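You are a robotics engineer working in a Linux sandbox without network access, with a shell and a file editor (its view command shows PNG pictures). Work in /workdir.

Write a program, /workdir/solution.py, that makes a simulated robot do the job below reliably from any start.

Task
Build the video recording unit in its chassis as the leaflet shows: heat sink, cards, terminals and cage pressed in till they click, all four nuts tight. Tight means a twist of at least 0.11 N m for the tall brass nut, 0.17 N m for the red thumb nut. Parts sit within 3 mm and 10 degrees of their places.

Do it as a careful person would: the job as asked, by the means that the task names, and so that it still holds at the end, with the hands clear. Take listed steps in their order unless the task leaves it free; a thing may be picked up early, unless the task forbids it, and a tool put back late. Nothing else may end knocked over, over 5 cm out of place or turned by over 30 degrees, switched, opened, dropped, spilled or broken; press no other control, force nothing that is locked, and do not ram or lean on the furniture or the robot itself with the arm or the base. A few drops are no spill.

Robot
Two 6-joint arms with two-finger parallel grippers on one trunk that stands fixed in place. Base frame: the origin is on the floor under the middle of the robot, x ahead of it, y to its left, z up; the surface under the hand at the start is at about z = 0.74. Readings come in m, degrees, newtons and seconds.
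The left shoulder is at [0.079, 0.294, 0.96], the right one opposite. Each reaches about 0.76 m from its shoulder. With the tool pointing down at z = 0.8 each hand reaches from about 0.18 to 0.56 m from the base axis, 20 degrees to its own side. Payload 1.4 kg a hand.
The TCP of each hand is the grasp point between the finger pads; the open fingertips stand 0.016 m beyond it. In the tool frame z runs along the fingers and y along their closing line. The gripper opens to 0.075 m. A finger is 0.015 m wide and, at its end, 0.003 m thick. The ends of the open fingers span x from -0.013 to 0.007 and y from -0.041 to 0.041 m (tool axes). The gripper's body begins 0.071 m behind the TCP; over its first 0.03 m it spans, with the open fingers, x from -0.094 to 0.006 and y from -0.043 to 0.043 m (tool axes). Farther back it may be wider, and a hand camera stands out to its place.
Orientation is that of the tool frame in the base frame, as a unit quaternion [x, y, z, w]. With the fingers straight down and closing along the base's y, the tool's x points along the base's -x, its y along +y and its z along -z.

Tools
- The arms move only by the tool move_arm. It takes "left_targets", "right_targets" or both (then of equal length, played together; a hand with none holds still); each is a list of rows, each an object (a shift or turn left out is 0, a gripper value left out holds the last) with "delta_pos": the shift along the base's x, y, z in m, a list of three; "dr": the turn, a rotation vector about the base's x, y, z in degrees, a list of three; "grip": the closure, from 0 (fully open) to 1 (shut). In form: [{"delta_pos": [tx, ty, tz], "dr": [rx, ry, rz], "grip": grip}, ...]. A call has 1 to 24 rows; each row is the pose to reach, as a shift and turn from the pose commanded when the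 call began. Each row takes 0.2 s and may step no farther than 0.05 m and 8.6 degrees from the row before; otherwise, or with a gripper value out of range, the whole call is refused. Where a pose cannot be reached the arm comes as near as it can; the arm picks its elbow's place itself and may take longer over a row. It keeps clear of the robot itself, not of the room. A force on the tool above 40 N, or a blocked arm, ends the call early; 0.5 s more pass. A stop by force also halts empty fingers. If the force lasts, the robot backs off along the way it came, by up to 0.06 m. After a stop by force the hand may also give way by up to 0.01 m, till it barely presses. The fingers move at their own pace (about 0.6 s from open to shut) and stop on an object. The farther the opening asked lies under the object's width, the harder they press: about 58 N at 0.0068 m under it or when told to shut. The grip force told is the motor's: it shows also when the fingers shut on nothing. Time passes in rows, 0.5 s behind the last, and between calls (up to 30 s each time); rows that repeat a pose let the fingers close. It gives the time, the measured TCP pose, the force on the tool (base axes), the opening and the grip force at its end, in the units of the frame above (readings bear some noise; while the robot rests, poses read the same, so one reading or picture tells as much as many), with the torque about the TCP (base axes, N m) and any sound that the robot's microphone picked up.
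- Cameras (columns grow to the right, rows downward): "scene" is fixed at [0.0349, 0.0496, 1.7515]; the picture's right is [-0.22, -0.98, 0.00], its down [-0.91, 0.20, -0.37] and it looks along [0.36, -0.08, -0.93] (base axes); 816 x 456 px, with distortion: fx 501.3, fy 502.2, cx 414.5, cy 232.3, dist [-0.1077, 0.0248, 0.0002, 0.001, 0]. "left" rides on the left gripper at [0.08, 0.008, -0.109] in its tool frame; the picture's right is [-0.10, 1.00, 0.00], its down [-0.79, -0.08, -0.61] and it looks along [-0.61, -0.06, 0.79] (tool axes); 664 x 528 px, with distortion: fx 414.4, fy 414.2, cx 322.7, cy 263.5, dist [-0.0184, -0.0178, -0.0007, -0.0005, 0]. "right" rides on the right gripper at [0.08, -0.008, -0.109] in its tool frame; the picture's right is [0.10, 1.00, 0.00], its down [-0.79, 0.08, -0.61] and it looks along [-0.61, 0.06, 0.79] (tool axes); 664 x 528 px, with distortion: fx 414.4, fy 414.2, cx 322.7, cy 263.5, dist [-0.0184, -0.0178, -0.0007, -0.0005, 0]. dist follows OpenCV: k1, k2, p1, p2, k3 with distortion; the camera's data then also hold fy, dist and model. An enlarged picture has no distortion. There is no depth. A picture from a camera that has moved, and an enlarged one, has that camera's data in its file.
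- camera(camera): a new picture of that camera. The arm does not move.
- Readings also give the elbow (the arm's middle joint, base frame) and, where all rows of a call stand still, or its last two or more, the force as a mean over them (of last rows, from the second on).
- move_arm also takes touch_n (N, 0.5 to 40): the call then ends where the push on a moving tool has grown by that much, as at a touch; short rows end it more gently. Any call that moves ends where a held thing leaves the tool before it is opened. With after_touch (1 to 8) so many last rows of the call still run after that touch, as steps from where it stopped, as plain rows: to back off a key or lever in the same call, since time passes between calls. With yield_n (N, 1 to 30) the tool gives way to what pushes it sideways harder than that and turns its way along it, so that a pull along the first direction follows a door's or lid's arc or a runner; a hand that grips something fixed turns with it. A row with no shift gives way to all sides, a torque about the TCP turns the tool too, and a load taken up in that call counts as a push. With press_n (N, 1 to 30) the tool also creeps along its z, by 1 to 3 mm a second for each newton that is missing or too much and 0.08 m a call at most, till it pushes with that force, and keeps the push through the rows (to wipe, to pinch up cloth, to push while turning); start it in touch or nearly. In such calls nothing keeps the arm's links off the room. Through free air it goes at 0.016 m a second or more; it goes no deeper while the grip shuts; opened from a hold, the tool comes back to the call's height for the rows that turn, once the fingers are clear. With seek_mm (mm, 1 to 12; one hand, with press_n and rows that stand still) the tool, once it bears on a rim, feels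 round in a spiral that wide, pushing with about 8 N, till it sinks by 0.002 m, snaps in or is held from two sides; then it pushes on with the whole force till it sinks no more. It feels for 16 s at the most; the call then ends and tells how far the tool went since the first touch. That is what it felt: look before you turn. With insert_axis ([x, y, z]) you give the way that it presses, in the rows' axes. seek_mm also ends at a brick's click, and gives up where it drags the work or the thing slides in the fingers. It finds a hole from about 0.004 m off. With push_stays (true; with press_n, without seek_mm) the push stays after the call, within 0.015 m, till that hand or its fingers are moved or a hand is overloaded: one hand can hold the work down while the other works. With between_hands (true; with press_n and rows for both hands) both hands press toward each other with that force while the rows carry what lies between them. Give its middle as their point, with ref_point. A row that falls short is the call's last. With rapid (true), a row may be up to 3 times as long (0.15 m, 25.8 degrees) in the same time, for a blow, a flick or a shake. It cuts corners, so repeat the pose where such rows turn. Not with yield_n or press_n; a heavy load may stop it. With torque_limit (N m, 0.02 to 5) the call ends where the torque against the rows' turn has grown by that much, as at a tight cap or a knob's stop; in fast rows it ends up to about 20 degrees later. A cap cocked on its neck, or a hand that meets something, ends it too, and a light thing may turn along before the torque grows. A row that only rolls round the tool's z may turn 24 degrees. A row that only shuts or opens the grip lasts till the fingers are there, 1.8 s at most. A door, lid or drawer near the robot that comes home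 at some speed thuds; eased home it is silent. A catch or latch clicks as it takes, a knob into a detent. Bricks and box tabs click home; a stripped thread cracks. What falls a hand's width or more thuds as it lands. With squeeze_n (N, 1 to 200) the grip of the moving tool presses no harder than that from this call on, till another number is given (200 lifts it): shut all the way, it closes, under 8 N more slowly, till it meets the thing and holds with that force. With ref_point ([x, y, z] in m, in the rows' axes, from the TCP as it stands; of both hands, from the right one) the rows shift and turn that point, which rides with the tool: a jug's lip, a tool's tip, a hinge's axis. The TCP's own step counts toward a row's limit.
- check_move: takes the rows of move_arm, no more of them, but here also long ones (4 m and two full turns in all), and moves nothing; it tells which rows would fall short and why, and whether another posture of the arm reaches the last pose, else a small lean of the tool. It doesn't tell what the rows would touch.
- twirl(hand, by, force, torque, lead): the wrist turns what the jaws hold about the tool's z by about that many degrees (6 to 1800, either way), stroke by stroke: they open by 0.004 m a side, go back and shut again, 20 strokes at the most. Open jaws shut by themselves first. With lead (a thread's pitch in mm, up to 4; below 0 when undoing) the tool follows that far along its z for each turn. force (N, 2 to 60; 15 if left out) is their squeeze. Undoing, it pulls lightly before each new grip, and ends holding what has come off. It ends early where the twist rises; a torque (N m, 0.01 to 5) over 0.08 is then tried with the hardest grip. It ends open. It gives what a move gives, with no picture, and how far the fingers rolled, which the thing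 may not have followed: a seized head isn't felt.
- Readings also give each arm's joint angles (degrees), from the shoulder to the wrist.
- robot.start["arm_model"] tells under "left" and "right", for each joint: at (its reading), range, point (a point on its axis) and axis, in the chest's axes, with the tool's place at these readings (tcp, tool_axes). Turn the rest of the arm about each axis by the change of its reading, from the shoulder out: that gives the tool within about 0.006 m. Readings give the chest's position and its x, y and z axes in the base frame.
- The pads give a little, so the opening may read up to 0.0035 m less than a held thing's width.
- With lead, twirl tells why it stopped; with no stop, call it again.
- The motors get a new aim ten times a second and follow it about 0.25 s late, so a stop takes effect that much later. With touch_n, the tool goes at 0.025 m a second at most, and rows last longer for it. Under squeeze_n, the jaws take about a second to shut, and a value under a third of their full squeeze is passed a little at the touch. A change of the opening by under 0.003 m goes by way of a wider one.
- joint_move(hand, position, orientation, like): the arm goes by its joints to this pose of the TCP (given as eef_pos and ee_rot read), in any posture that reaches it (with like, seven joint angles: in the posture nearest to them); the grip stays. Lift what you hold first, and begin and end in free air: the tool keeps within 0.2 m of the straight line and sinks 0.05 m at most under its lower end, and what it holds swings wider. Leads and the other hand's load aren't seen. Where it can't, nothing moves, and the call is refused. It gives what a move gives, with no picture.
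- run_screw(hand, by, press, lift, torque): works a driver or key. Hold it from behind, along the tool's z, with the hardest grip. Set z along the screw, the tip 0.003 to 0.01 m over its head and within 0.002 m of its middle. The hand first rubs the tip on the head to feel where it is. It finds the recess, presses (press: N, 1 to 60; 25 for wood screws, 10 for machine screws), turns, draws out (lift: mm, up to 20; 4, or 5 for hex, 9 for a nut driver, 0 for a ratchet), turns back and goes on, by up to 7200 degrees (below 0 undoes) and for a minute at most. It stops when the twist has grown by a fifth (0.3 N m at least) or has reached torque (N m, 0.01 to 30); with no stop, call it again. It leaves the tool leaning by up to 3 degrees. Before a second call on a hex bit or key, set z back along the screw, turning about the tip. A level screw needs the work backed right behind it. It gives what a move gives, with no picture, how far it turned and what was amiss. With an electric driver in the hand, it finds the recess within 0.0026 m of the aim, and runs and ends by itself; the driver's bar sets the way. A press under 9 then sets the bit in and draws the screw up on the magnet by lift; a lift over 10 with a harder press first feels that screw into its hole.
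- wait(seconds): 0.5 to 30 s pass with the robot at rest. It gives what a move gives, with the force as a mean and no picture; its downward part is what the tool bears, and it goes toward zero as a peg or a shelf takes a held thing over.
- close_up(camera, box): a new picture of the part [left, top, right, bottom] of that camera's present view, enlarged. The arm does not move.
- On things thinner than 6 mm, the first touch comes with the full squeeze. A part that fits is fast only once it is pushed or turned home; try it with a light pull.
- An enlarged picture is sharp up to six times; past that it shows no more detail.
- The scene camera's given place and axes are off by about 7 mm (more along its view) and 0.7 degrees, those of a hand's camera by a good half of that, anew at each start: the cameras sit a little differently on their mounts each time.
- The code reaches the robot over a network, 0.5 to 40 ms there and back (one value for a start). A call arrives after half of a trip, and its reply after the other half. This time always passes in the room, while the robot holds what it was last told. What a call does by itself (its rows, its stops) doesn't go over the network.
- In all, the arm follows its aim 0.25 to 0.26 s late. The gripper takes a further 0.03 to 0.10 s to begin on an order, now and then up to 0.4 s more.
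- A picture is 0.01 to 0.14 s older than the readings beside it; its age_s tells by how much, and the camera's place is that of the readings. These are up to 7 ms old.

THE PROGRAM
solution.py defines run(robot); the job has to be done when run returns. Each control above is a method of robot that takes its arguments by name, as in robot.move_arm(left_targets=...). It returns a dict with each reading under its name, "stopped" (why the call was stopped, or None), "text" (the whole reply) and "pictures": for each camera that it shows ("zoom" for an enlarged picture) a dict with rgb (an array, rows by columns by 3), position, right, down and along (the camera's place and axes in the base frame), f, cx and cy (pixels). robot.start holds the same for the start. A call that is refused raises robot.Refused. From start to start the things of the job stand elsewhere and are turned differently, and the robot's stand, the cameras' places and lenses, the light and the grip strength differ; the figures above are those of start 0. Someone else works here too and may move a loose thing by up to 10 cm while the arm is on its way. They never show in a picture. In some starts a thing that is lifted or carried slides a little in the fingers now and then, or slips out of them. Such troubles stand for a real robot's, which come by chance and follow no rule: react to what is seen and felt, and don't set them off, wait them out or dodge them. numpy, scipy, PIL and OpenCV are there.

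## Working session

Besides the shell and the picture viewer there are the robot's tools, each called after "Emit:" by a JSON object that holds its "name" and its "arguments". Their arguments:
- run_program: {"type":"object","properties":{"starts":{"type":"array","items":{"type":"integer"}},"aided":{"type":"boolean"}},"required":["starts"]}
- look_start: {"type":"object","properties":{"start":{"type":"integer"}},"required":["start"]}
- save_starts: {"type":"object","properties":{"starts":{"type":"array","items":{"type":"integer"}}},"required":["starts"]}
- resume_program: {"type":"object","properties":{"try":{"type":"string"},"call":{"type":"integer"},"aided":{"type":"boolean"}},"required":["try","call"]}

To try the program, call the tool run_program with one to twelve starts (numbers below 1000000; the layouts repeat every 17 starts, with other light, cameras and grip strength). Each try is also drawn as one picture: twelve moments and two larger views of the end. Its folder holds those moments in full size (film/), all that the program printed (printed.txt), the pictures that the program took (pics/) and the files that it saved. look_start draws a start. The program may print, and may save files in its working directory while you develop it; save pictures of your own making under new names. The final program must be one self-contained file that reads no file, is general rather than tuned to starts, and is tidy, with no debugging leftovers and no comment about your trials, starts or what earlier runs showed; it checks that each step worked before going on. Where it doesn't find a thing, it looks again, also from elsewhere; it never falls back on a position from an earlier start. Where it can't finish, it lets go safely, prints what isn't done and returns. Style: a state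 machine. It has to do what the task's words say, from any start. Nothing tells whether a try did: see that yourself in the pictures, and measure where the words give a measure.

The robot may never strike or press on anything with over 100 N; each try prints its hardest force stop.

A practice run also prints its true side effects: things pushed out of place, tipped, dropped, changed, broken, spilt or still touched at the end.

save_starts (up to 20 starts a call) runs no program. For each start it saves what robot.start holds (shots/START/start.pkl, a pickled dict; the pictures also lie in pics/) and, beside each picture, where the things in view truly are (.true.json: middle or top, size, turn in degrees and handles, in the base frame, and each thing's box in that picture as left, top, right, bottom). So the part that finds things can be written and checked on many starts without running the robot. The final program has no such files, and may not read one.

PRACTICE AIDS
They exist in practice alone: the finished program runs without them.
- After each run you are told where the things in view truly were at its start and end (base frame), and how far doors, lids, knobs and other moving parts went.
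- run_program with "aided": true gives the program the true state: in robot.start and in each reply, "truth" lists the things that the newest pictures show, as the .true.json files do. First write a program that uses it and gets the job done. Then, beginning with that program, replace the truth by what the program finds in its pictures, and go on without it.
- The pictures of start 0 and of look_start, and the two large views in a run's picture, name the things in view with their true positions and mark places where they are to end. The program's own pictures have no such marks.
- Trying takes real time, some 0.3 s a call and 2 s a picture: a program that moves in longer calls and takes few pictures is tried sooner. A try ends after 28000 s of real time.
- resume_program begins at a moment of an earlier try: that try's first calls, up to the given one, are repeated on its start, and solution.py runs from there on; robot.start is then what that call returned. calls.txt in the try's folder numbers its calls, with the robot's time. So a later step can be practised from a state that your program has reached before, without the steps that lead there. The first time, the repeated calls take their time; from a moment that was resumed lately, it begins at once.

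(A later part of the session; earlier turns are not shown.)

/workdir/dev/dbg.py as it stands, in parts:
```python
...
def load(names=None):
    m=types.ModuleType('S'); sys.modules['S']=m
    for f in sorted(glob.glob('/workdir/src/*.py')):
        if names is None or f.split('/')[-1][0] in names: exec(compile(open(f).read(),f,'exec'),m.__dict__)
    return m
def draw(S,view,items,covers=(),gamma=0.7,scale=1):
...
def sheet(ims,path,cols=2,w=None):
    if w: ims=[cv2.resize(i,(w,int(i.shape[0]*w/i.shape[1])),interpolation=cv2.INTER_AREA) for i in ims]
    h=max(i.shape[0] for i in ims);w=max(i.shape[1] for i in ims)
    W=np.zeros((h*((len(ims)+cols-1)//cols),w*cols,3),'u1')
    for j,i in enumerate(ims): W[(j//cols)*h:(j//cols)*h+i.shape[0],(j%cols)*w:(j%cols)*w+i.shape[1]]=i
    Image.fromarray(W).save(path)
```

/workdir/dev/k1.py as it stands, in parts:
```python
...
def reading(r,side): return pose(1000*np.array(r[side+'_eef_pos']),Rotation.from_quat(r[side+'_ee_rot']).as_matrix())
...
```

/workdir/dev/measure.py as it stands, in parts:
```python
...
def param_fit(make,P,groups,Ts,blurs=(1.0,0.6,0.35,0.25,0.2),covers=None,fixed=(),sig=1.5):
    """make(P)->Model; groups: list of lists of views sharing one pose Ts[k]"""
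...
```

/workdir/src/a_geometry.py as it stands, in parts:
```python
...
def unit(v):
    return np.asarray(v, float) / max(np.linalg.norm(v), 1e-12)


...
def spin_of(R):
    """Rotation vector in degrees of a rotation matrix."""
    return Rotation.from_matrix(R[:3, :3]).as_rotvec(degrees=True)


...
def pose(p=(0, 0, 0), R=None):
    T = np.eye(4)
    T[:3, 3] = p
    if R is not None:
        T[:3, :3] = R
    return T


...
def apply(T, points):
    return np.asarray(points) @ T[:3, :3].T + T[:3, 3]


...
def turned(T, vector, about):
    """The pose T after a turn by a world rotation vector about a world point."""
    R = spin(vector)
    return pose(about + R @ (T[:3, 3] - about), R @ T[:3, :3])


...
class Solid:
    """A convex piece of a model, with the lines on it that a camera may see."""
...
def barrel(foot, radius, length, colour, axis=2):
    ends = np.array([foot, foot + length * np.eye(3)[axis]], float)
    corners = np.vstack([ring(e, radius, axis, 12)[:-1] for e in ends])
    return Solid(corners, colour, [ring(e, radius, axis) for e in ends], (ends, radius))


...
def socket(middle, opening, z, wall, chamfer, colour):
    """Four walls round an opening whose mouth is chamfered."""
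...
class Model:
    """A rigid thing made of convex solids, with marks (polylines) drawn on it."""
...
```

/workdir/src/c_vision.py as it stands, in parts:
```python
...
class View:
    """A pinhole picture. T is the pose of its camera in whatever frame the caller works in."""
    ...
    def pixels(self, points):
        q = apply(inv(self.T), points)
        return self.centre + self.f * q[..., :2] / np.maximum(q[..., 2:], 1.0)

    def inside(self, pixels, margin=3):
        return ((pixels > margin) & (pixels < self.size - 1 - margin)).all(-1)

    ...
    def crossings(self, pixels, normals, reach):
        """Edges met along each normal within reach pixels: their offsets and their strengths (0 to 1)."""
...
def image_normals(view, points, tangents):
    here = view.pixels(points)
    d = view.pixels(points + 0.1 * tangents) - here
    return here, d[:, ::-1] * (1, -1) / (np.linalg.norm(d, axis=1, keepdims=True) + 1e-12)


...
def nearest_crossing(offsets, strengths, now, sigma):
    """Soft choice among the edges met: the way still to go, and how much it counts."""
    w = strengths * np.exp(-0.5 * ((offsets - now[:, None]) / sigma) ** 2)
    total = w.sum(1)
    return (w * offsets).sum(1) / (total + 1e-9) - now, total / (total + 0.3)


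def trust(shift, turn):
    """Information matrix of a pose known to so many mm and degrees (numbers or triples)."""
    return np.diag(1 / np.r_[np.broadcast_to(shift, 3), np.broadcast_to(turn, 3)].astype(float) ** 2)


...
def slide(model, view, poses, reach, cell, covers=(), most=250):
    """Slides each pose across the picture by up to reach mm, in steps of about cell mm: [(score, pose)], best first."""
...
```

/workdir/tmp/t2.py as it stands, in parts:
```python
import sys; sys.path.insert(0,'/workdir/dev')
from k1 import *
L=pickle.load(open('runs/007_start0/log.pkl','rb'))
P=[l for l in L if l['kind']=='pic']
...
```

View /workdir/tmp/a.png

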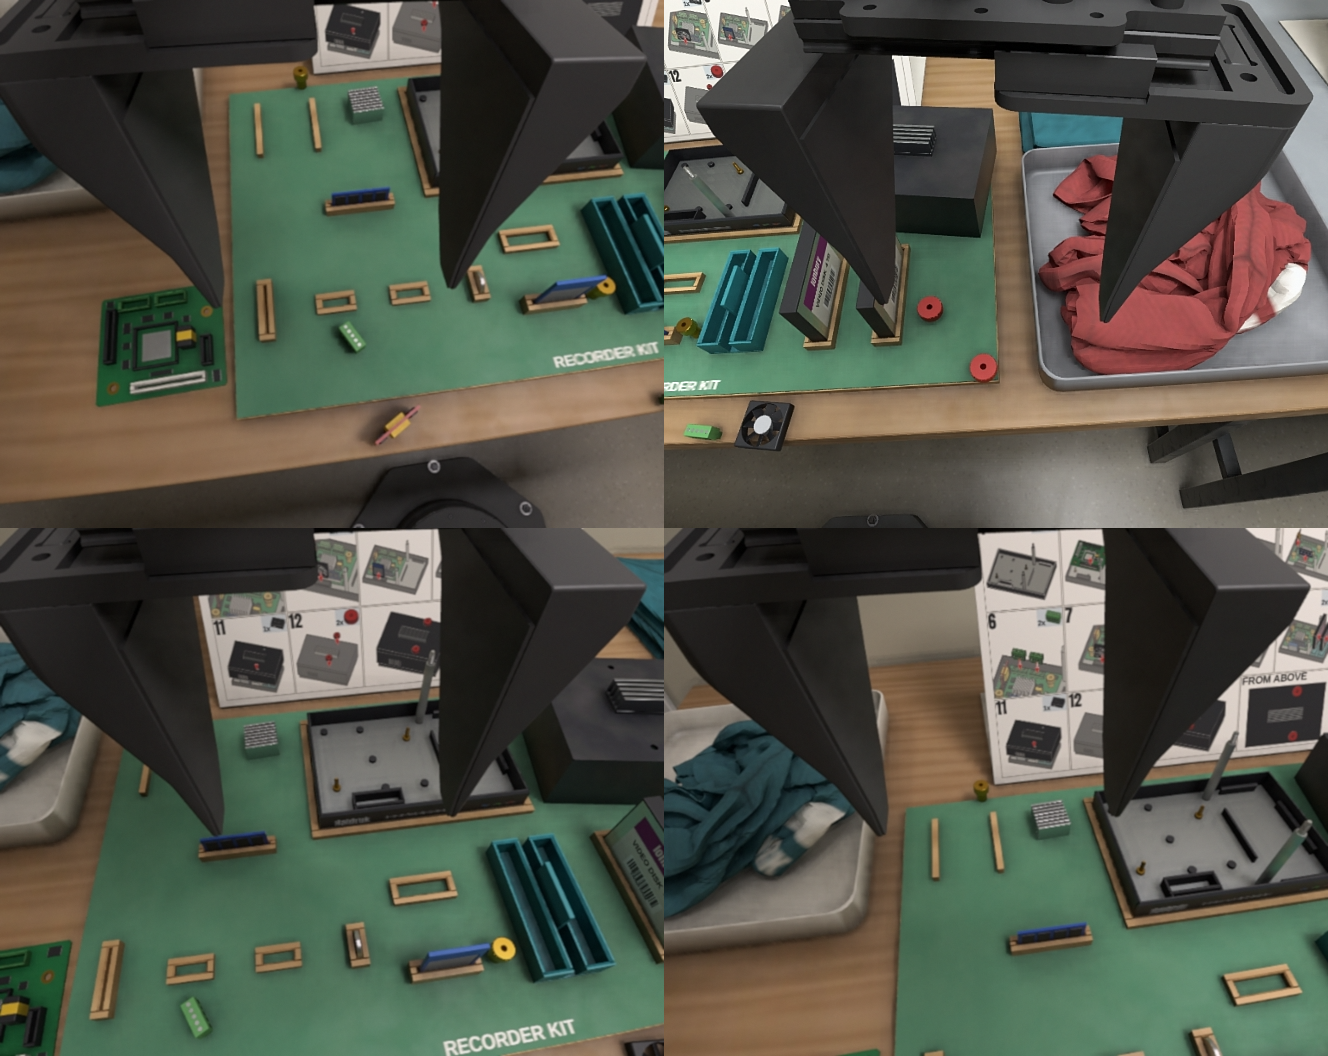

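```bash
cd /workdir
cat > tmp/m_ch.py <<'E'
import sys; sys.path.insert(0,'dev')
from measure import *
c=span
A=[l for l in pickle.load(open('runs/006_start3/log.pkl','rb')) if l['name']=='ch']
B=[l for l in pickle.load(open('runs/004_start3/log.pkl','rb')) if l['name']=='chassis']
def fingers(w):
    s=[]
    for g in (-1,1):
        s.append(Solid([(x,g*(w/2+y),z) for x,z,t in ((6,16,2),(-6,16,2),(6,-12,6),(-32,-12,6),(6,-49,24),(-94,-47,24),(6,-85,24),(-94,-85,24)) for y in (0,t)],'k'))
    return Model(s+[box((-94,6),(-43,43),(-85,-62),'k')],halo=4)
F=fingers(75)
P=dict(W=130,L=190,H=21,w=2,f=3,nW=147,nL=207,nH=5,nw=8,s1x=30,s1y=-5,s2x=-24,s2y=75,sr=2,sH=17.6,br=4,bH=6.5,px=53,py=-25,pr=4.4,pH=79.5,tr=2.5,tH=91,
 ax=50,ay=80,bx=48,by=41,cx=6,cy=35,dx=-30,dy=-9,ex=-30,ey=29,kr=3.5,
 gy=-60.5,gw=55.5,gl=109.5,gt=2.5,gH=12,g1=60,g2=40,fx=-48,fy=40,fl=41.5,fw=11.5,fH=16.5,fwall=2.6,fch=1.3,qx=-58.5,qw=4,qH=16.5)
def frame(mid,outer,w,z,col):
    s=[box(c(mid[0]+g*(outer[0]-w)/2,w),c(mid[1],outer[1]),z,col) for g in (-1,1)]
    return s+[box(c(mid[0],outer[0]-2*w),c(mid[1]+g*(outer[1]-w)/2,w),z,col) for g in (-1,1)]
def make(P):
    f=P['f']
    s=[box(c(0,P['W']-2*P['w']),c(0,P['L']-2*P['w']),(0,f),'s')]+frame((0,0),(P['W'],P['L']),P['w'],(0,P['H']),'k')
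    s+=frame((0,0),(P['nW'],P['nL']),P['nw'],(0,P['nH']),'w')
    for k in '12':
        s+=[barrel(np.array([P['s'+k+'x'],P['s'+k+'y'],f]),P['br'],P['bH']-f,'b'),barrel(np.array([P['s'+k+'x'],P['s'+k+'y'],P['bH']]),P['sr'],P['sH']-P['bH'],'b')]
    for g in (-1,1):
        s+=[barrel(np.array([g*P['px'],P['py'],f]),P['pr'],P['pH']-f,'p'),barrel(np.array([g*P['px'],P['py'],P['pH']]),P['tr'],P['tH']-P['pH'],'p')]
        s+=[box(c(0,P['g1']),c(P['gy']+g*(P['gw']+P['gt'])/2,P['gt']),(f,P['gH']),'k'),box(c(g*(P['gl']+P['gt'])/2,P['gt']),c(P['gy'],P['g2']),(f,P['gH']),'k')]
    for k in 'abcde': s.append(barrel(np.array([P[k+'x'],P[k+'y'],f]),P['kr'],P['bH']-f,'k'))
    s+=socket((P['fx'],P['fy']),(P['fw'],P['fl']),(f,P['fH']),P['fwall'],P['fch'],'k')
    s+=socket((P['qx'],P['fy']),(P['qw'],P['fl']),(f,P['qH']),P['fwall'],P['fch'],'k')
    return Model(s,[],2)
if __name__=='__main__':
    m=make(P);G=[];Ts=[];C=[]
    for l in A+B:
        vs=[View(p) for p in [l['full']]+(l['zooms'] if 'zooms' in l else [l['zoom']])]
        r=l['read'];cov=[(F,pose(1000*np.array(r['left_eef_pos']),Rotation.from_quat(r['left_ee_rot']).as_matrix()))]
        T0=pose((460,90,750));e=vs[0].T
        hs=[turned(T0,e[:3,2]*a,e[:3,3]) for a in (-4,-2,0,2,4)]
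        f=max([fit(m,vs[:1],T,trust(10,4),blurs=(4,2.5,1.5,1,.6),covers=cov) for s,T in slide(m,vs[0],hs,35,3,cov)[:3]],key=lambda f:f.score)
        print('%.2f'%f.score,f.T[:3,3],spin_of(f.T))
        G.append(vs[1:]);Ts.append(f.T);C.append(cov)
    P,Ts=param_fit(make,P,G,Ts,blurs=(1.0,.7,.5,.35,.25),covers=C,fixed=['L'])
    pickle.dump((P,Ts),open('tmp/ch.pkl','wb'))
    m=make(P)
    sheet([draw(S,G[k][j],[(m,Ts[k])],C[k],gamma=.55) for k,j in ((0,0),(1,0),(2,2),(0,2))],'tmp/a.png')
E
OMP_NUM_THREADS=1 python tmp/m_ch.py
```

```text
0.67 [464.56  72.89 758.2 ] [-2.85 -0.18  1.49]
0.65 [464.58  74.46 762.38] [-3.61 -0.5   1.58]
0.76 [472.38  75.7  763.02] [-4.07  0.86  1.51]
0.60 [465.49  75.17 773.86] [-2.98 -1.73 -0.22]
0.72 [462.83  69.59 755.28] [-3.95 -0.66  1.37]
0.72 [457.2   74.46 752.15] [-3.72 -0.09  1.59]
0.63 [462.88  73.82 760.19] [-3.27 -0.65  1.73]
0.66 [463.82  69.65 761.7 ] [-4.08 -0.92  0.54]
W=129.90, H=24.57, w=2.53, f=5.23, nW=145.96, nL=205.78, nH=5.87, nw=7.72, s1x=30.13, s1y=-5.25, s2x=-24.04, s2y=74.79, sr=1.88, sH=20.19, br=3.79, bH=8.99, px=52.99, py=-24.45, pr=4.34, pH=81.97, tr=2.45, tH=93.12, ax=50.13, ay=78.98, bx=48.12, by=40.79, cx=6.09, cy=34.73, dx=-29.99, dy=-9.29, ex=-29.97, ey=28.69, kr=3.80, gy=-60.13, gw=55.56, gl=109.66, gt=2.64, gH=15.02, g1=60.03, g2=40.07, fx=-47.83, fy=40.01, fl=41.69, fw=12.16, fH=19.74, fwall=1.96, fch=1.90, qx=-58.06, qw=4.31, qH=19.11
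```

View /workdir/tmp/a.png

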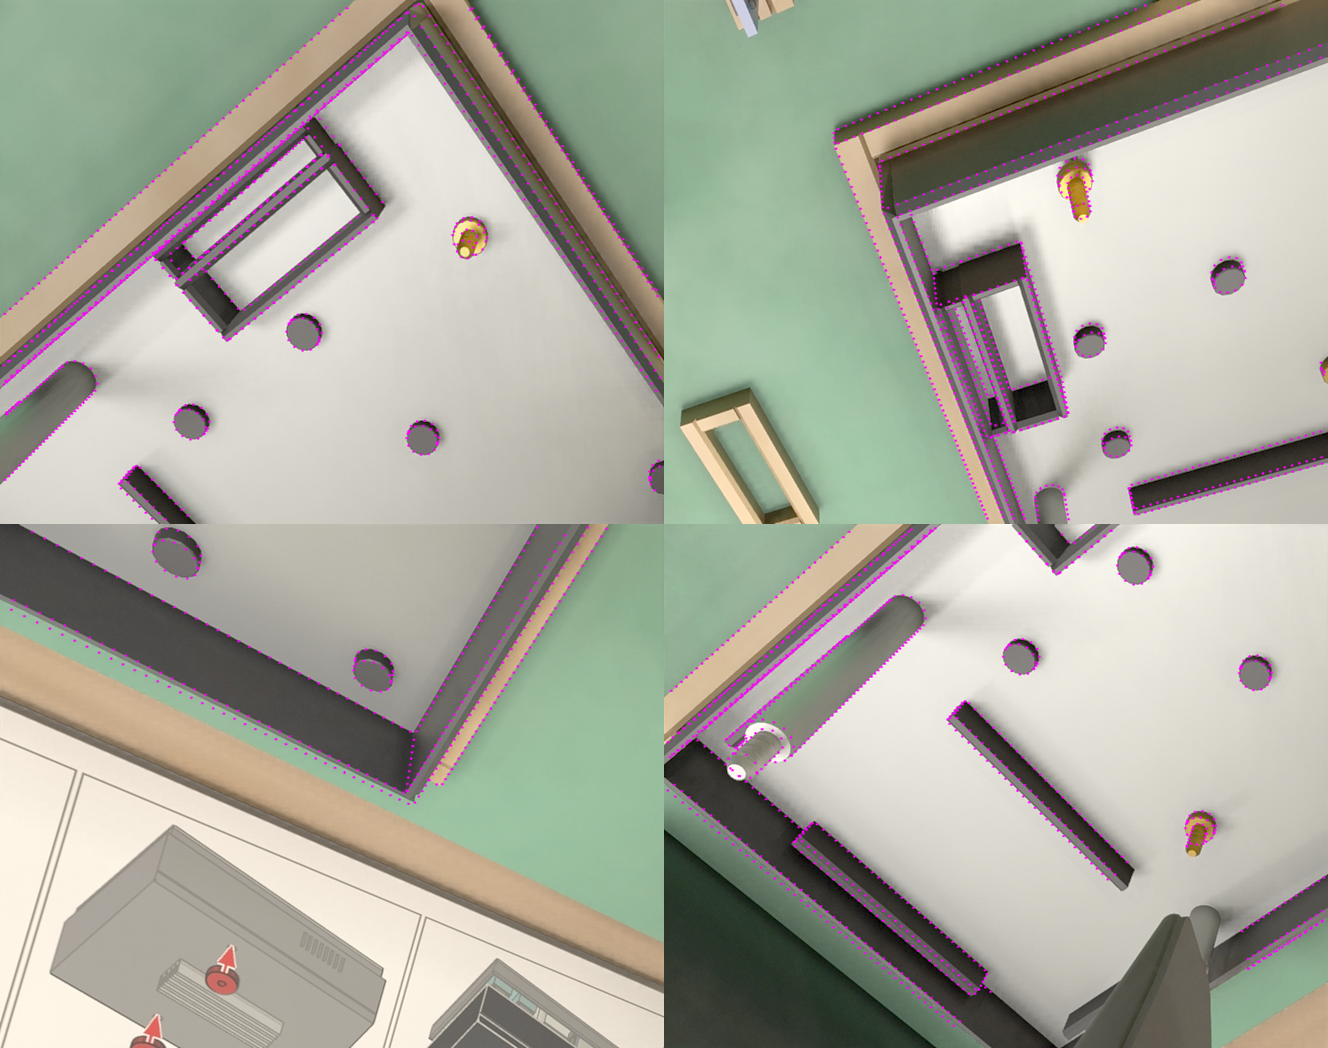

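```bash
cd /workdir; cat > tmp/t3.py <<'E'
import sys; sys.path.insert(0,'/workdir/dev');sys.path.insert(0,'/workdir/tmp')
from k1 import *
import m_ch
P,_=pickle.load(open('tmp/ch.pkl','rb'));m=m_ch.make(P);F=m_ch.F
K={0:(560,-10,750),3:(460,90,750),8:(560,-60,750),12:(510,-10,750)}
out={}
for n in (0,8):
    L=[l for l in pickle.load(open(f'runs/007_start{n}/log.pkl','rb')) if l['kind']=='pic']
    R=[]
    for l in L:
        v=View(l['pic']);cov=[(F,reading(l['read'],l['side']))]
        T0=pose(K[n]);e=v.T
        hs=[turned(T0,e[:3,2]*a,e[:3,3]) for a in (-4,0,4)]
        c=[fit(m,[v],T,trust(10,4),blurs=(4,2.5,1.5,1,.6),covers=cov,most=300) for s,T in slide(m,v,hs,45,3,cov)[:2]]
        f=max(c,key=lambda f:f.score) if c else Fit(T0)
        R.append((f.score,f.count,f.T))
    out[n]=R
    print(' '.join('%.2f'%r[0] for r in R))
    acc=[]
    gx,gy=np.meshgrid(np.arange(150,-330,-1.),np.arange(480,-480,-1.),indexing='ij')
    for l,(s,c,T) in zip(L,R):
        if s<.55 or c<150: continue
        v=View(l['pic']);W=apply(T,np.c_[gx.ravel(),gy.ravel(),np.full(gx.size,4.)])
        u=v.pixels(W).astype('f').reshape(gx.shape+(2,))
        im=cv2.remap(v.rgb,u[...,0],u[...,1],cv2.INTER_LINEAR).astype('f2')
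        mask=np.ones(v.rgb.shape[:2],'u1')
        for so in F.solids: cv2.fillConvexPoly(mask,cv2.convexHull(v.pixels(apply(reading(l['read'],l['side']),so.corners)).astype('i')),0)
        mask=cv2.erode(mask,np.ones((41,41)))
        ok=(cv2.remap(mask,u[...,0],u[...,1],cv2.INTER_NEAREST)>0)&(apply(inv(v.T),W)[:,2].reshape(gx.shape)>20)
        im[~ok]=np.nan;acc.append(im)
    acc=np.array(acc)
    im=np.vstack([np.nan_to_num(np.nanmedian(acc[:,i:i+40].astype('f'),0)) for i in range(0,480,40)]).astype('u1').copy()
    for x in range(-300,151,50): cv2.line(im,(0,150-x),(8,150-x),(255,255,0));cv2.putText(im,str(x),(10,154-x),0,.35,(255,255,0))
    for y in range(-450,451,50): cv2.line(im,(480-y,472),(480-y,479),(255,255,0));cv2.putText(im,str(y),(468-y,468),0,.35,(255,255,0))
    Image.fromarray(im).save(f'tmp/r{n}.png')
pickle.dump(out,open('tmp/fit7.pkl','wb'))
sheet([np.array(Image.open(f'tmp/r{n}.png')) for n in out],'tmp/a.png',1)
E
time OMP_NUM_THREADS=1 python tmp/t3.py 2>&1 | grep -v -i warn
```

```text
  im=np.vstack([np.nan_to_num(np.nanmedian(acc[:,i:i+40].astype('f'),0)) for i in range(0,480,40)]).astype('u1').copy()
0.95 0.61 0.62 0.57 0.69 0.69 0.65 0.65 0.64 0.72 0.61 0.62 0.58 0.61 0.59 0.72 0.60 0.64 0.67 0.65 0.65 0.67 0.65 0.63 0.63 0.63 0.64 0.68 0.72 0.62 0.65 0.65 0.65 0.68 0.56 0.68 0.55 0.58 0.35 0.45 0.51 0.57 0.59 0.57 0.64 0.54 0.45 0.66 0.66 0.64 0.31 0.71 0.47 0.73 0.74 0.76 0.47 0.73 0.73 0.58 0.58 0.57 0.70 0.46 0.67 0.62 0.63 0.62 0.52 0.53
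0.71 0.77 0.67 0.55 0.63 0.60 0.52 0.55 0.57 0.63 0.68 0.58 0.63 0.64 0.64 0.76 0.78 0.71 0.57 0.56 0.56 0.71 0.61 0.70 0.60 0.61 0.60 0.63 0.56 0.61 0.78 0.74 0.77 0.67 0.66 0.68 0.66 0.58 0.68 0.53 0.67 0.64 0.63 0.65 0.37 0.54 0.44 0.56 0.52 0.55 0.48 0.57 0.68 0.41 0.40 0.41 0.48 0.49 0.54 0.58 0.60 0.59 0.55 0.46 0.69 0.44 0.42 0.41 0.52 0.49
real	1m15.596s
user	0m46.109s
sys	0m23.546s
```

View /workdir/tmp/a.png

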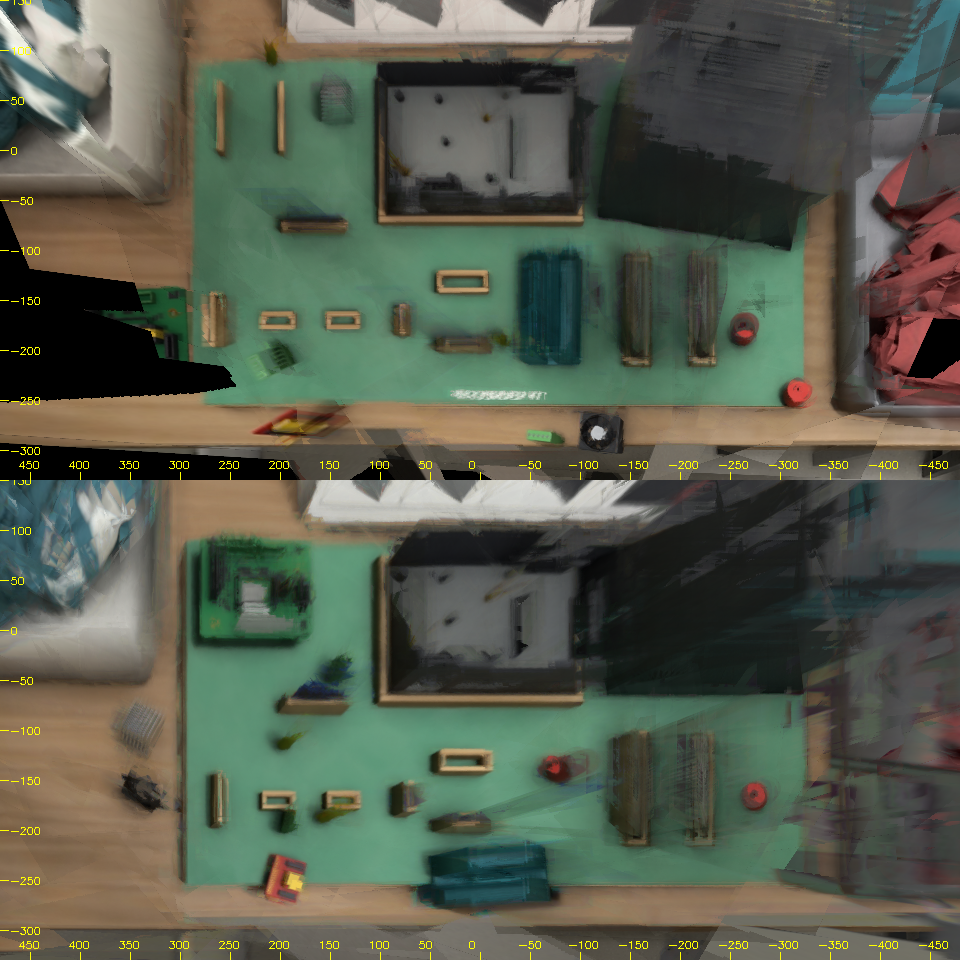

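```bash
cd /workdir
python - <<'E'
import sys; sys.path.insert(0,'/workdir/dev')
from k1 import *
A=pickle.load(open('runs/006_start3/log.pkl','rb'));B=pickle.load(open('runs/006_start8/log.pkl','rb'))
print([(l['name'],list(l)) for l in A][:5]);print([(l['name'],list(l)) for l in B])
g=lambda a:np.clip((a/255)**.5*280,0,255).astype('u1')
sheet([g(View(A[i]['full']).rgb) for i in (0,2)],'tmp/a.png',2)
E
cat runs/006_start8/solution.py | head -60
```

```text
[('own', ['name', 'full', 'zoom', 'read']), ('own', ['name', 'full', 'zoom', 'read']), ('own', ['name', 'full', 'zoom', 'read']), ('own', ['name', 'full', 'zoom', 'read']), ('ch', ['name', 'full', 'read', 'zooms'])]
import sys; sys.path.insert(0,'/workdir/dev')
from k0 import *
np.set_printoptions(precision=1,suppress=True,linewidth=160)
def run(robot):
    L=Arm(robot,'left');R=Arm(robot,'right')
    sc=robot.start['pictures']['scene']
    log=[]
    def rd(r): return {k:v for k,v in r.items() if k!='pictures'}
    if sc['position'][2]<1.3:
        L.go([0.2,0.55,1.05],rot('z',40)@DOWN)
        for yaw,g in ((-8,0),(-8,1),(82,1),(82,0),(-70,0.5)):
            r=R.go([0.35,-0.22,1.0],rot('z',yaw)@DOWN,grip=g); r=R.go(R.p,R.R,grip=g); r=R.go(R.p,R.R,grip=g)
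            for c,h in (([0.35,-0.22,1.12],0.17),([0.35,-0.22,1.04],0.07)):
                uv=project(sc,np.array(c))[0]; h=h*sc['f']/np.linalg.norm(c-sc['position'])
                z=robot.close_up(camera='scene',box=[int(max(0,uv[0]-h*1.3)),int(max(0,uv[1]-h)),int(uv[0]+h*1.3),int(uv[1]+h)])
                log.append(dict(zoom=z['pictures']['zoom'],read=rd(r)))
    else:
        R.go([0.25,-0.42,1.0],DOWN)
        L.go([0.40,0.33,0.95],rot('y',-35)@DOWN)
        for g in (0,0.33,0.66,1):
            r=L.go(L.p,L.R,grip=g); r=L.go(L.p,L.R,grip=g); r=L.go(L.p,L.R,grip=g)
            log.append(dict(name='own',full=robot.camera(camera='left')['pictures']['left'],zoom=robot.close_up(camera='left',box=[190,170,480,400])['pictures']['zoom'],read=rd(r)))
        L.go(L.p,L.R,grip=0)
        c0=np.array([0.46,0.09,0.76])
        for yaw,tilt,ang in ((-27,-12,8),(-105,10,15),(50,15,15),(-27,30,15)):
            p,Rr=look_pose('left',c0,0.24,yaw,tilt,ang); p[2]=max(p[2],0.89)
            print(ok('left',p,Rr))
            L.go((p+L.p)/2+[0,0,0.03],rot('z',-27)@DOWN)
            r=L.go(p,Rr)
            cam=robot.camera(camera='left')['pictures']['left']
            e=dict(name='ch',full=cam,read=rd(r),zooms=[])
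            for c in ([-.045,.04,0],[.04,-.02,.02],[0,-.06,0],[-.05,-.025,.05],[.04,.06,0]):
                uv=project(cam,c0+c)[0]
                u=int(np.clip(uv[0],110,553));v=int(np.clip(uv[1],88,439))
                e['zooms'].append(robot.close_up(camera='left',box=[u-110,v-88,u+110,v+88])['pictures']['zoom'])
            log.append(e)
    pickle.dump(log,open('log.pkl','wb'))Traceback (most recent call last):
  File "<stdin>", line 4, in <module>
KeyError: 'name'
```

View /workdir/tmp/a.png

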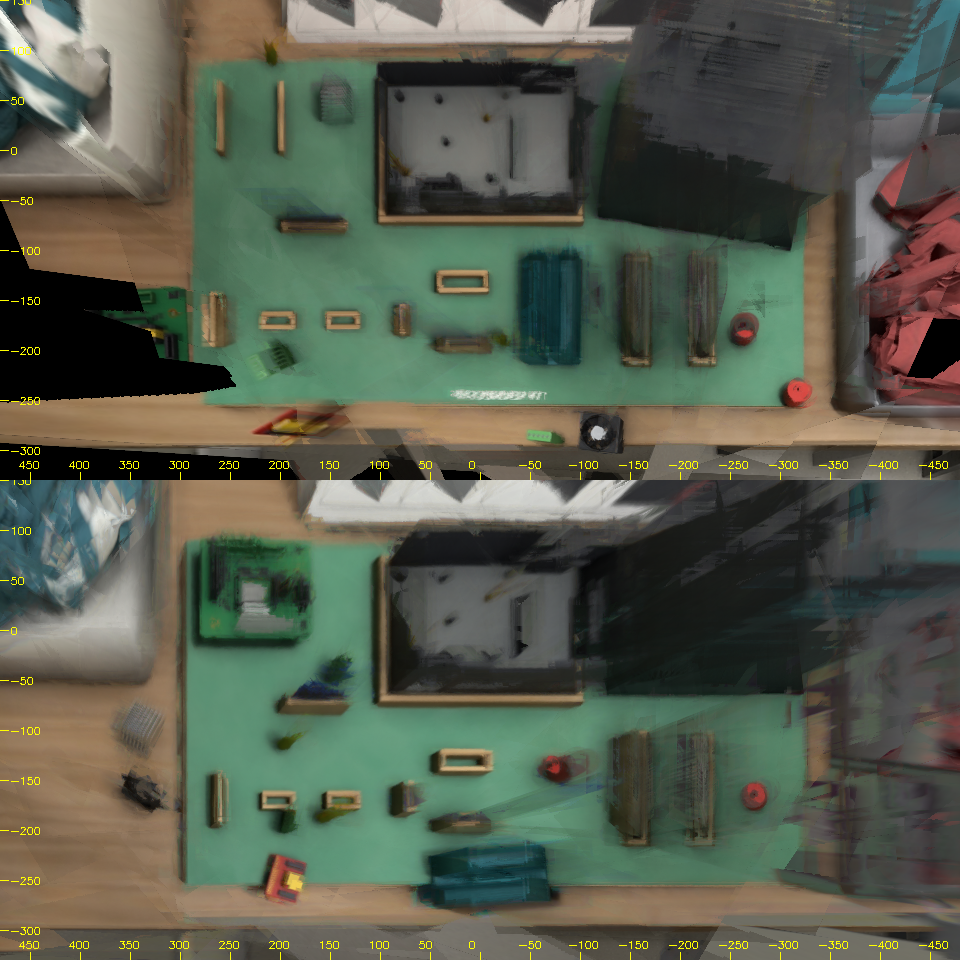

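```bash
cd /workdir; rm tmp/a.png; python - <<'E'
import sys; sys.path.insert(0,'/workdir/dev')
from k1 import *
A=pickle.load(open('runs/006_start3/log.pkl','rb'));B=pickle.load(open('runs/006_start8/log.pkl','rb'))
g=lambda a:np.clip((a/255)**.5*280,0,255).astype('u1')
def grid(l,axis):
    v=View(l['zoom']);T=reading(l['read'],'right')
    a,b=np.meshgrid(np.arange(130,-130,-.5),np.arange(-230,30,.5))
    P=np.zeros((a.size,3));P[:,axis]=a.ravel();P[:,2]=b.ravel()
    u=v.pixels(apply(T,P)).astype('f').reshape(a.shape+(2,));print(apply(inv(T),v.T[:3,3]))
    return g(cv2.remap(v.rgb,u[...,0],u[...,1],cv2.INTER_CUBIC))
sheet([g(View(A[i]['full']).rgb) for i in (0,2)]+[grid(B[2],0),grid(B[6],1)],'tmp/a.png',2)
E
```

```text
[  30.84 -637.57 -196.55]
[ 637.01   31.23 -200.31]
```

View /workdir/tmp/a.png

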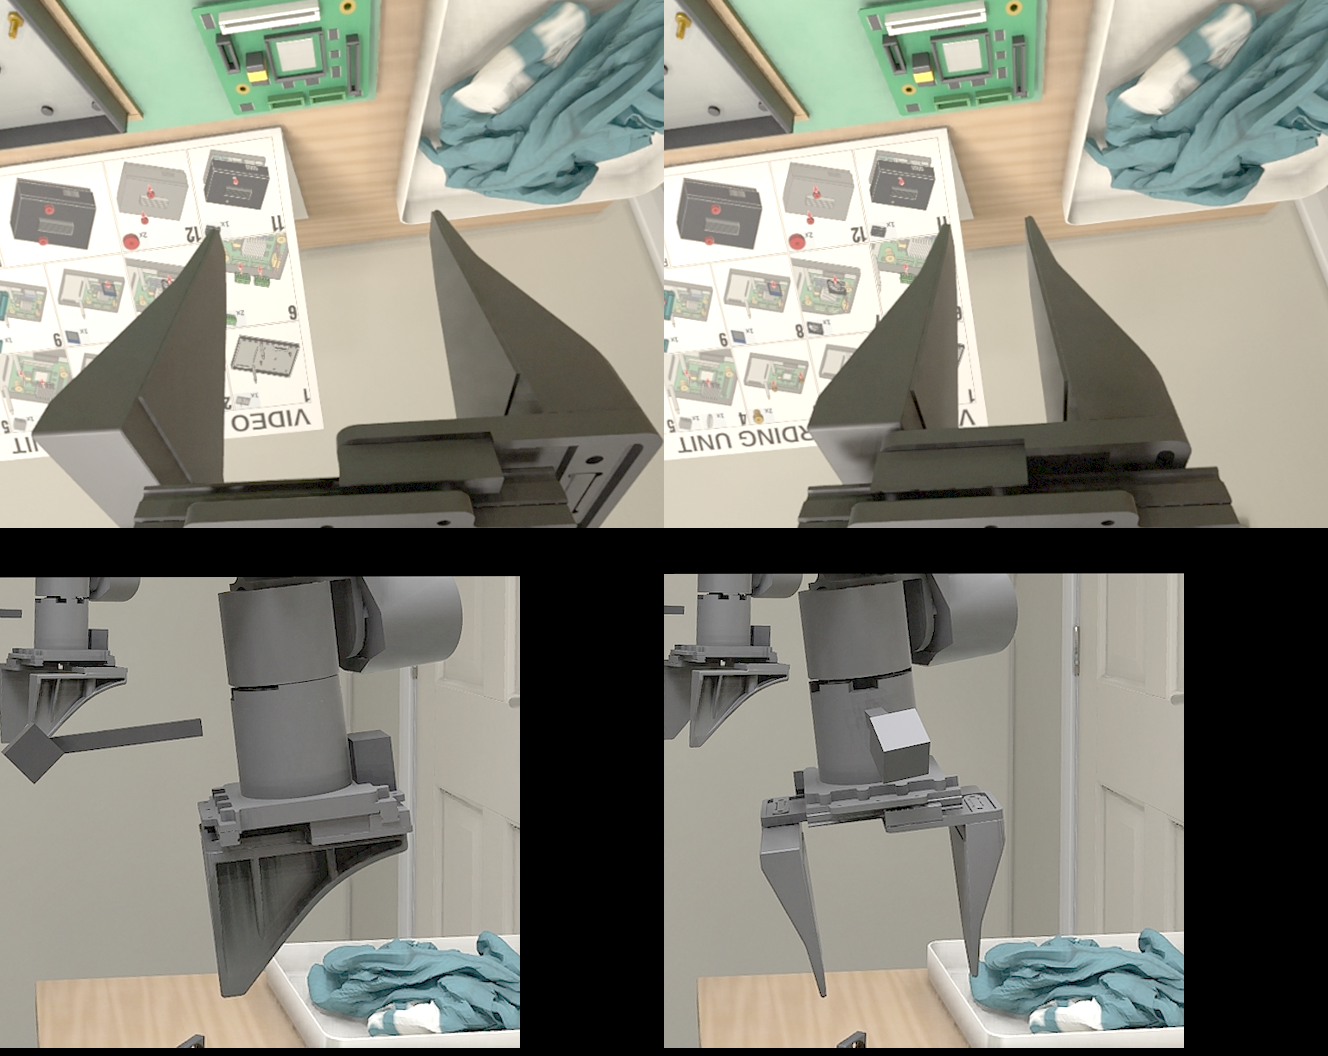

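```bash
cd /workdir; cat > tmp/m_fing.py <<'E'
import sys; sys.path.insert(0,'/workdir/dev')
from k1 import *
from scipy.optimize import least_squares
A=[l for l in pickle.load(open('runs/006_start3/log.pkl','rb')) if l['name']=='own']
G=[[(View(l[k]),l['read'],'left') for l in A for k in ('full','zoom')]]
for n in (0,3,8,12):
    L=[l for l in pickle.load(open(f'runs/007_start{n}/log.pkl','rb')) if l['kind']=='pic']
    for s in SIDES:
        # median of many views gives a clean silhouette
        Q=[l for l in L if l['side']==s]
        p=dict(Q[0]['pic']);p['rgb']=np.percentile(np.array([l['pic']['rgb'] for l in Q]),70,axis=0).astype('u1')
        G.append([(View(p),{**Q[0]['read'],s+'_width':np.mean([l['read'][s+'_width'] for l in Q])},s)])
for g in G:
    for v,r,s in g: v.T=inv(reading(r,s))@v.told
print([g[0][0].T[:3,3] for g in G],[g[0][1][g[0][2]+'_width'] for g in G]);print(G[1][0][0].T,G[2][0][0].T)
pickle.dump([[(v.rgb,v.f,v.centre,v.T,r[s+'_width']*1000) for v,r,s in g] for g in G],open('tmp/fing.pkl','wb'))
g=lambda a:np.clip((a/255)**.5*280,0,255).astype('u1')
sheet([g(G[0][1][0].rgb),g(G[0][5][0].rgb)],'tmp/a.png')
E
python tmp/m_fing.py
```

```text
[array([  80.39,    8.  , -109.78]), array([  80.25,    7.42, -109.77]), array([  79.89,   -8.43, -108.59]), array([  80.5 ,    7.8 , -109.65]), array([  80.35,   -7.71, -108.44]), array([  79.87,    7.39, -109.73]), array([  79.97,   -8.  , -108.78]), array([  80.08,    8.1 , -109.81]), array([  79.55,   -7.84, -108.34])] [0.075, np.float64(0.0749), np.float64(0.07520000000000002), np.float64(0.07500000000000001), np.float64(0.0751), np.float64(0.0747), np.float64(0.07500000000000001), np.float64(0.07500000000000001), np.float64(0.0747)]
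[[  -0.1    -0.79   -0.61   80.25]
 [   1.     -0.08   -0.06    7.42]
 [  -0.     -0.61    0.79 -109.77]
 [   0.      0.      0.      1.  ]] [[   0.1    -0.79   -0.61   79.89]
 [   1.      0.08    0.06   -8.43]
 [  -0.     -0.61    0.79 -108.59]
 [   0.      0.      0.      1.  ]]
```

View /workdir/tmp/a.png

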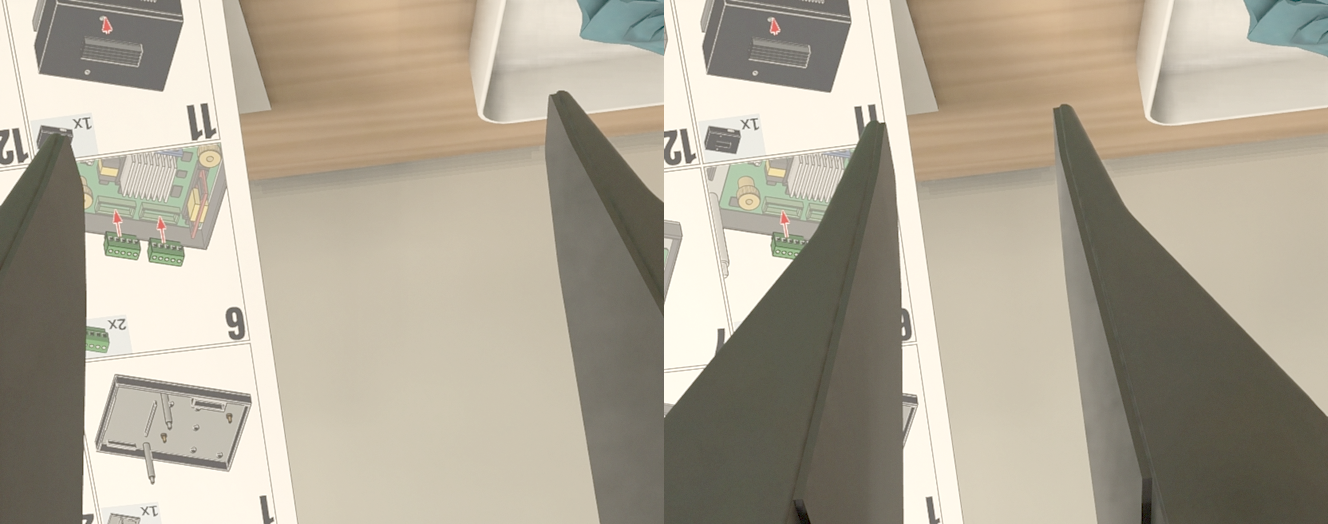

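```bash
cd /workdir; cat > tmp/m_fing2.py <<'E'
import sys; sys.path.insert(0,'/workdir/dev')
from k1 import *
from scipy.optimize import least_squares
D=pickle.load(open('tmp/fing.pkl','rb'))
def mk(rgb,f,c,T):
    return View(dict(rgb=rgb,f=f,cx=c[0],cy=c[1],position=T[:3,3]/1000,right=T[:3,0],down=T[:3,1],along=T[:3,2]))
G=[[(mk(*d[:4]),d[4]) for d in g if d[4]>5] for g in D]
G[0]=G[0][1::2]+G[0][:1]
P=dict(x0=-6,x1=-20.5,x2=-37,x3=-59,t0=2.4,t1=6.2,z1=-12,t2=16,z0=15.3,y1=0,y2=0,y3=0,yc=0)
def lines(P,w):
    out=[]
    for g in (-1,1):
        for l in ([(P['x0'],0,16),(P['x1'],P['y1'],.5),(P['x2'],P['y2'],-17),(P['x3'],P['y3'],-34)],[(6,P['t0'],P['z0']),(6,P['t1'],P['z1']),(6,P['t2'],-33)],[(6,2,16),(6,0,16),(P['x0'],0,16)]):
            l=np.array(l,float);l[:,1]=g*(l[:,1]+w/2)
            for a,b in zip(l,l[1:]):
                n=3 if np.linalg.norm(a-b)<3 else 14
                s=(np.arange(n)+.5)/n
                out.append(np.c_[a+s[:,None]*(b-a),np.tile(unit(b-a),(n,1))])
    return np.vstack(out)
names=list(P);x=np.r_[[P[n] for n in names],np.zeros(6*len(G))];x0=x.copy()
def Tof(x,k):
    q=x[len(names)+6*k:][:6];return turned(pose(q[:3]),q[3:],np.array([80,0,-109.])+q[:3])
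# coarse init
for k,g in enumerate(G):
    v,w=g[-1]
    m=Model([box((0,1),(0,1),(200,201),'k',False)],[[l[:3]-.5*l[3:],l[:3]+.5*l[3:]] for l in lines(P,w)],1)
    m.marks=[np.array(a) for a in m.marks];m.middle=np.zeros(3)
    c=[fit(m,[v],T,trust(4,.4),blurs=(1.5,1,.6,.4),about=v.T[:3,3]) for s,T in slide(m,v,[pose(unit(v.T[:3,3])*d) for d in (-6,-3,0,3,6)],10,.6)[:3]]
    f=max(c,key=lambda f:f.score);x[len(names)+6*k:][:3]=f.T[:3,3];print('%.2f'%f.score,f.T[:3,3])
for blur in (1,.7,.5,.35,.25,.2,.2):
    data=[]
    for k,g in enumerate(G):
        for v,w in g:
            l=lines(dict(zip(names,x)),w);T=Tof(x,k)
            px,nr=image_normals(v,apply(T,l[:,:3]),l[:,3:]@T[:3,:3].T);sg=max(blur*v.f/140,.7)
            o,s=v.crossings(px,nr,3*sg);way,wt=nearest_crossing(o,s,np.zeros(len(px)),sg)
            data.append((k,v,w,px,nr,way,wt*v.inside(px)))
    def res(x):
        r=[(x-x0)[:len(names)]/1.5,((x-x0)[len(names):].reshape(-1,6)/[2.5,2.5,2.5,.3,.3,.3]).ravel()]
        for k,v,w,px,nr,way,wt in data:
            r.append(np.sqrt(wt)*(((v.pixels(apply(Tof(x,k),lines(dict(zip(names,x)),w)[:,:3]))-px)*nr).sum(1)-way)*140/v.f/.2)
        return np.concatenate(r)
    s=least_squares(res,x,loss='soft_l1',max_nfev=6);x=s.x
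print(np.std(s.fun),{n:round(v,2) for n,v in zip(names,x.tolist())});print(x[len(names):].reshape(-1,6))
ims=[]
for k,j in ((0,0),(0,2)):
    v,w=G[k][j];im=np.clip((v.rgb/255)**.5*280,0,255).astype('u1')
    for u in v.pixels(apply(Tof(x,k),lines(dict(zip(names,x)),w)[:,:3])): cv2.circle(im,(int(u[0]*16),int(u[1]*16)),18,(255,0,255),-1,cv2.LINE_AA,4)
    ims.append(im[50:400])
sheet(ims,'tmp/a.png')
L=pickle.load(open('runs/007_start0/log.pkl','rb'));p=[l for l in L if l['kind']=='pic'][5];print({k:v for k,v in p['pic'].items() if k!='rgb'},repr(p['pic']['position'].tolist()),p['pic']['right'].tolist(),p['read']['left_ee_rot'])
E
rm tmp/a.png; OMP_NUM_THREADS=1 python tmp/m_fing2.py
```

```text
0.65 [-0.37  0.32 -2.06]
0.66 [  0.99   1.79 -11.57]
0.67 [0.96 3.49 0.23]
0.66 [-0.29  0.37 -1.58]
0.65 [ 1.2   0.13 -6.  ]
0.66 [-2.23  3.97 -1.97]
0.64 [-0.99 -3.2  -0.45]
0.66 [ 3.25 -1.99 -7.66]
0.65 [-2.43 -0.76 -0.15]
0.433436025608562 {'x0': -5.13, 'x1': -18.66, 'x2': -38.18, 'x3': -60.14, 't0': 2.81, 't1': 7.41, 'z1': -11.11, 't2': 16.43, 'z0': 15.36, 'y1': -0.01, 'y2': 1.96, 'y3': 0.16, 'yc': 0.0}
[[ -1.14   2.66  -0.94   0.55  -0.38   0.66]
 [  0.41   2.11 -10.43   0.16  -0.33   0.02]
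 [  0.15   2.84   1.31  -0.09  -0.2   -0.36]
 [ -0.56   0.91  -0.59   0.12  -0.48   0.21]
 [  1.01   0.11  -4.84  -0.18  -0.51   0.16]
 [ -3.09   4.13  -1.09  -0.05  -0.16   0.18]
 [ -0.66  -3.7    1.14  -0.13  -0.86  -0.15]
 [  2.24  -1.64  -6.94  -0.11  -0.07   0.39]
 [ -2.43  -1.27   1.36  -0.37  -0.68   0.11]]
{'position': array([ 0.36, -0.06,  1.  ]), 'right': array([-0.58,  0.78, -0.21]), 'down': array([0.42, 0.52, 0.74]), 'along': array([ 0.69,  0.34, -0.64]), 'f': 414.4, 'cx': 322.7, 'cy': 263.5, 'fy': 414.2, 'dist': array([-0.02, -0.02, -0.  , -0.  ,  0.  ]), 'model': 'radial', 'age_s': 0.095} [0.3624, -0.0644, 0.9969] [-0.5847, 0.7833, -0.2111] [-0.367, 0.918, -0.074, 0.126]
```

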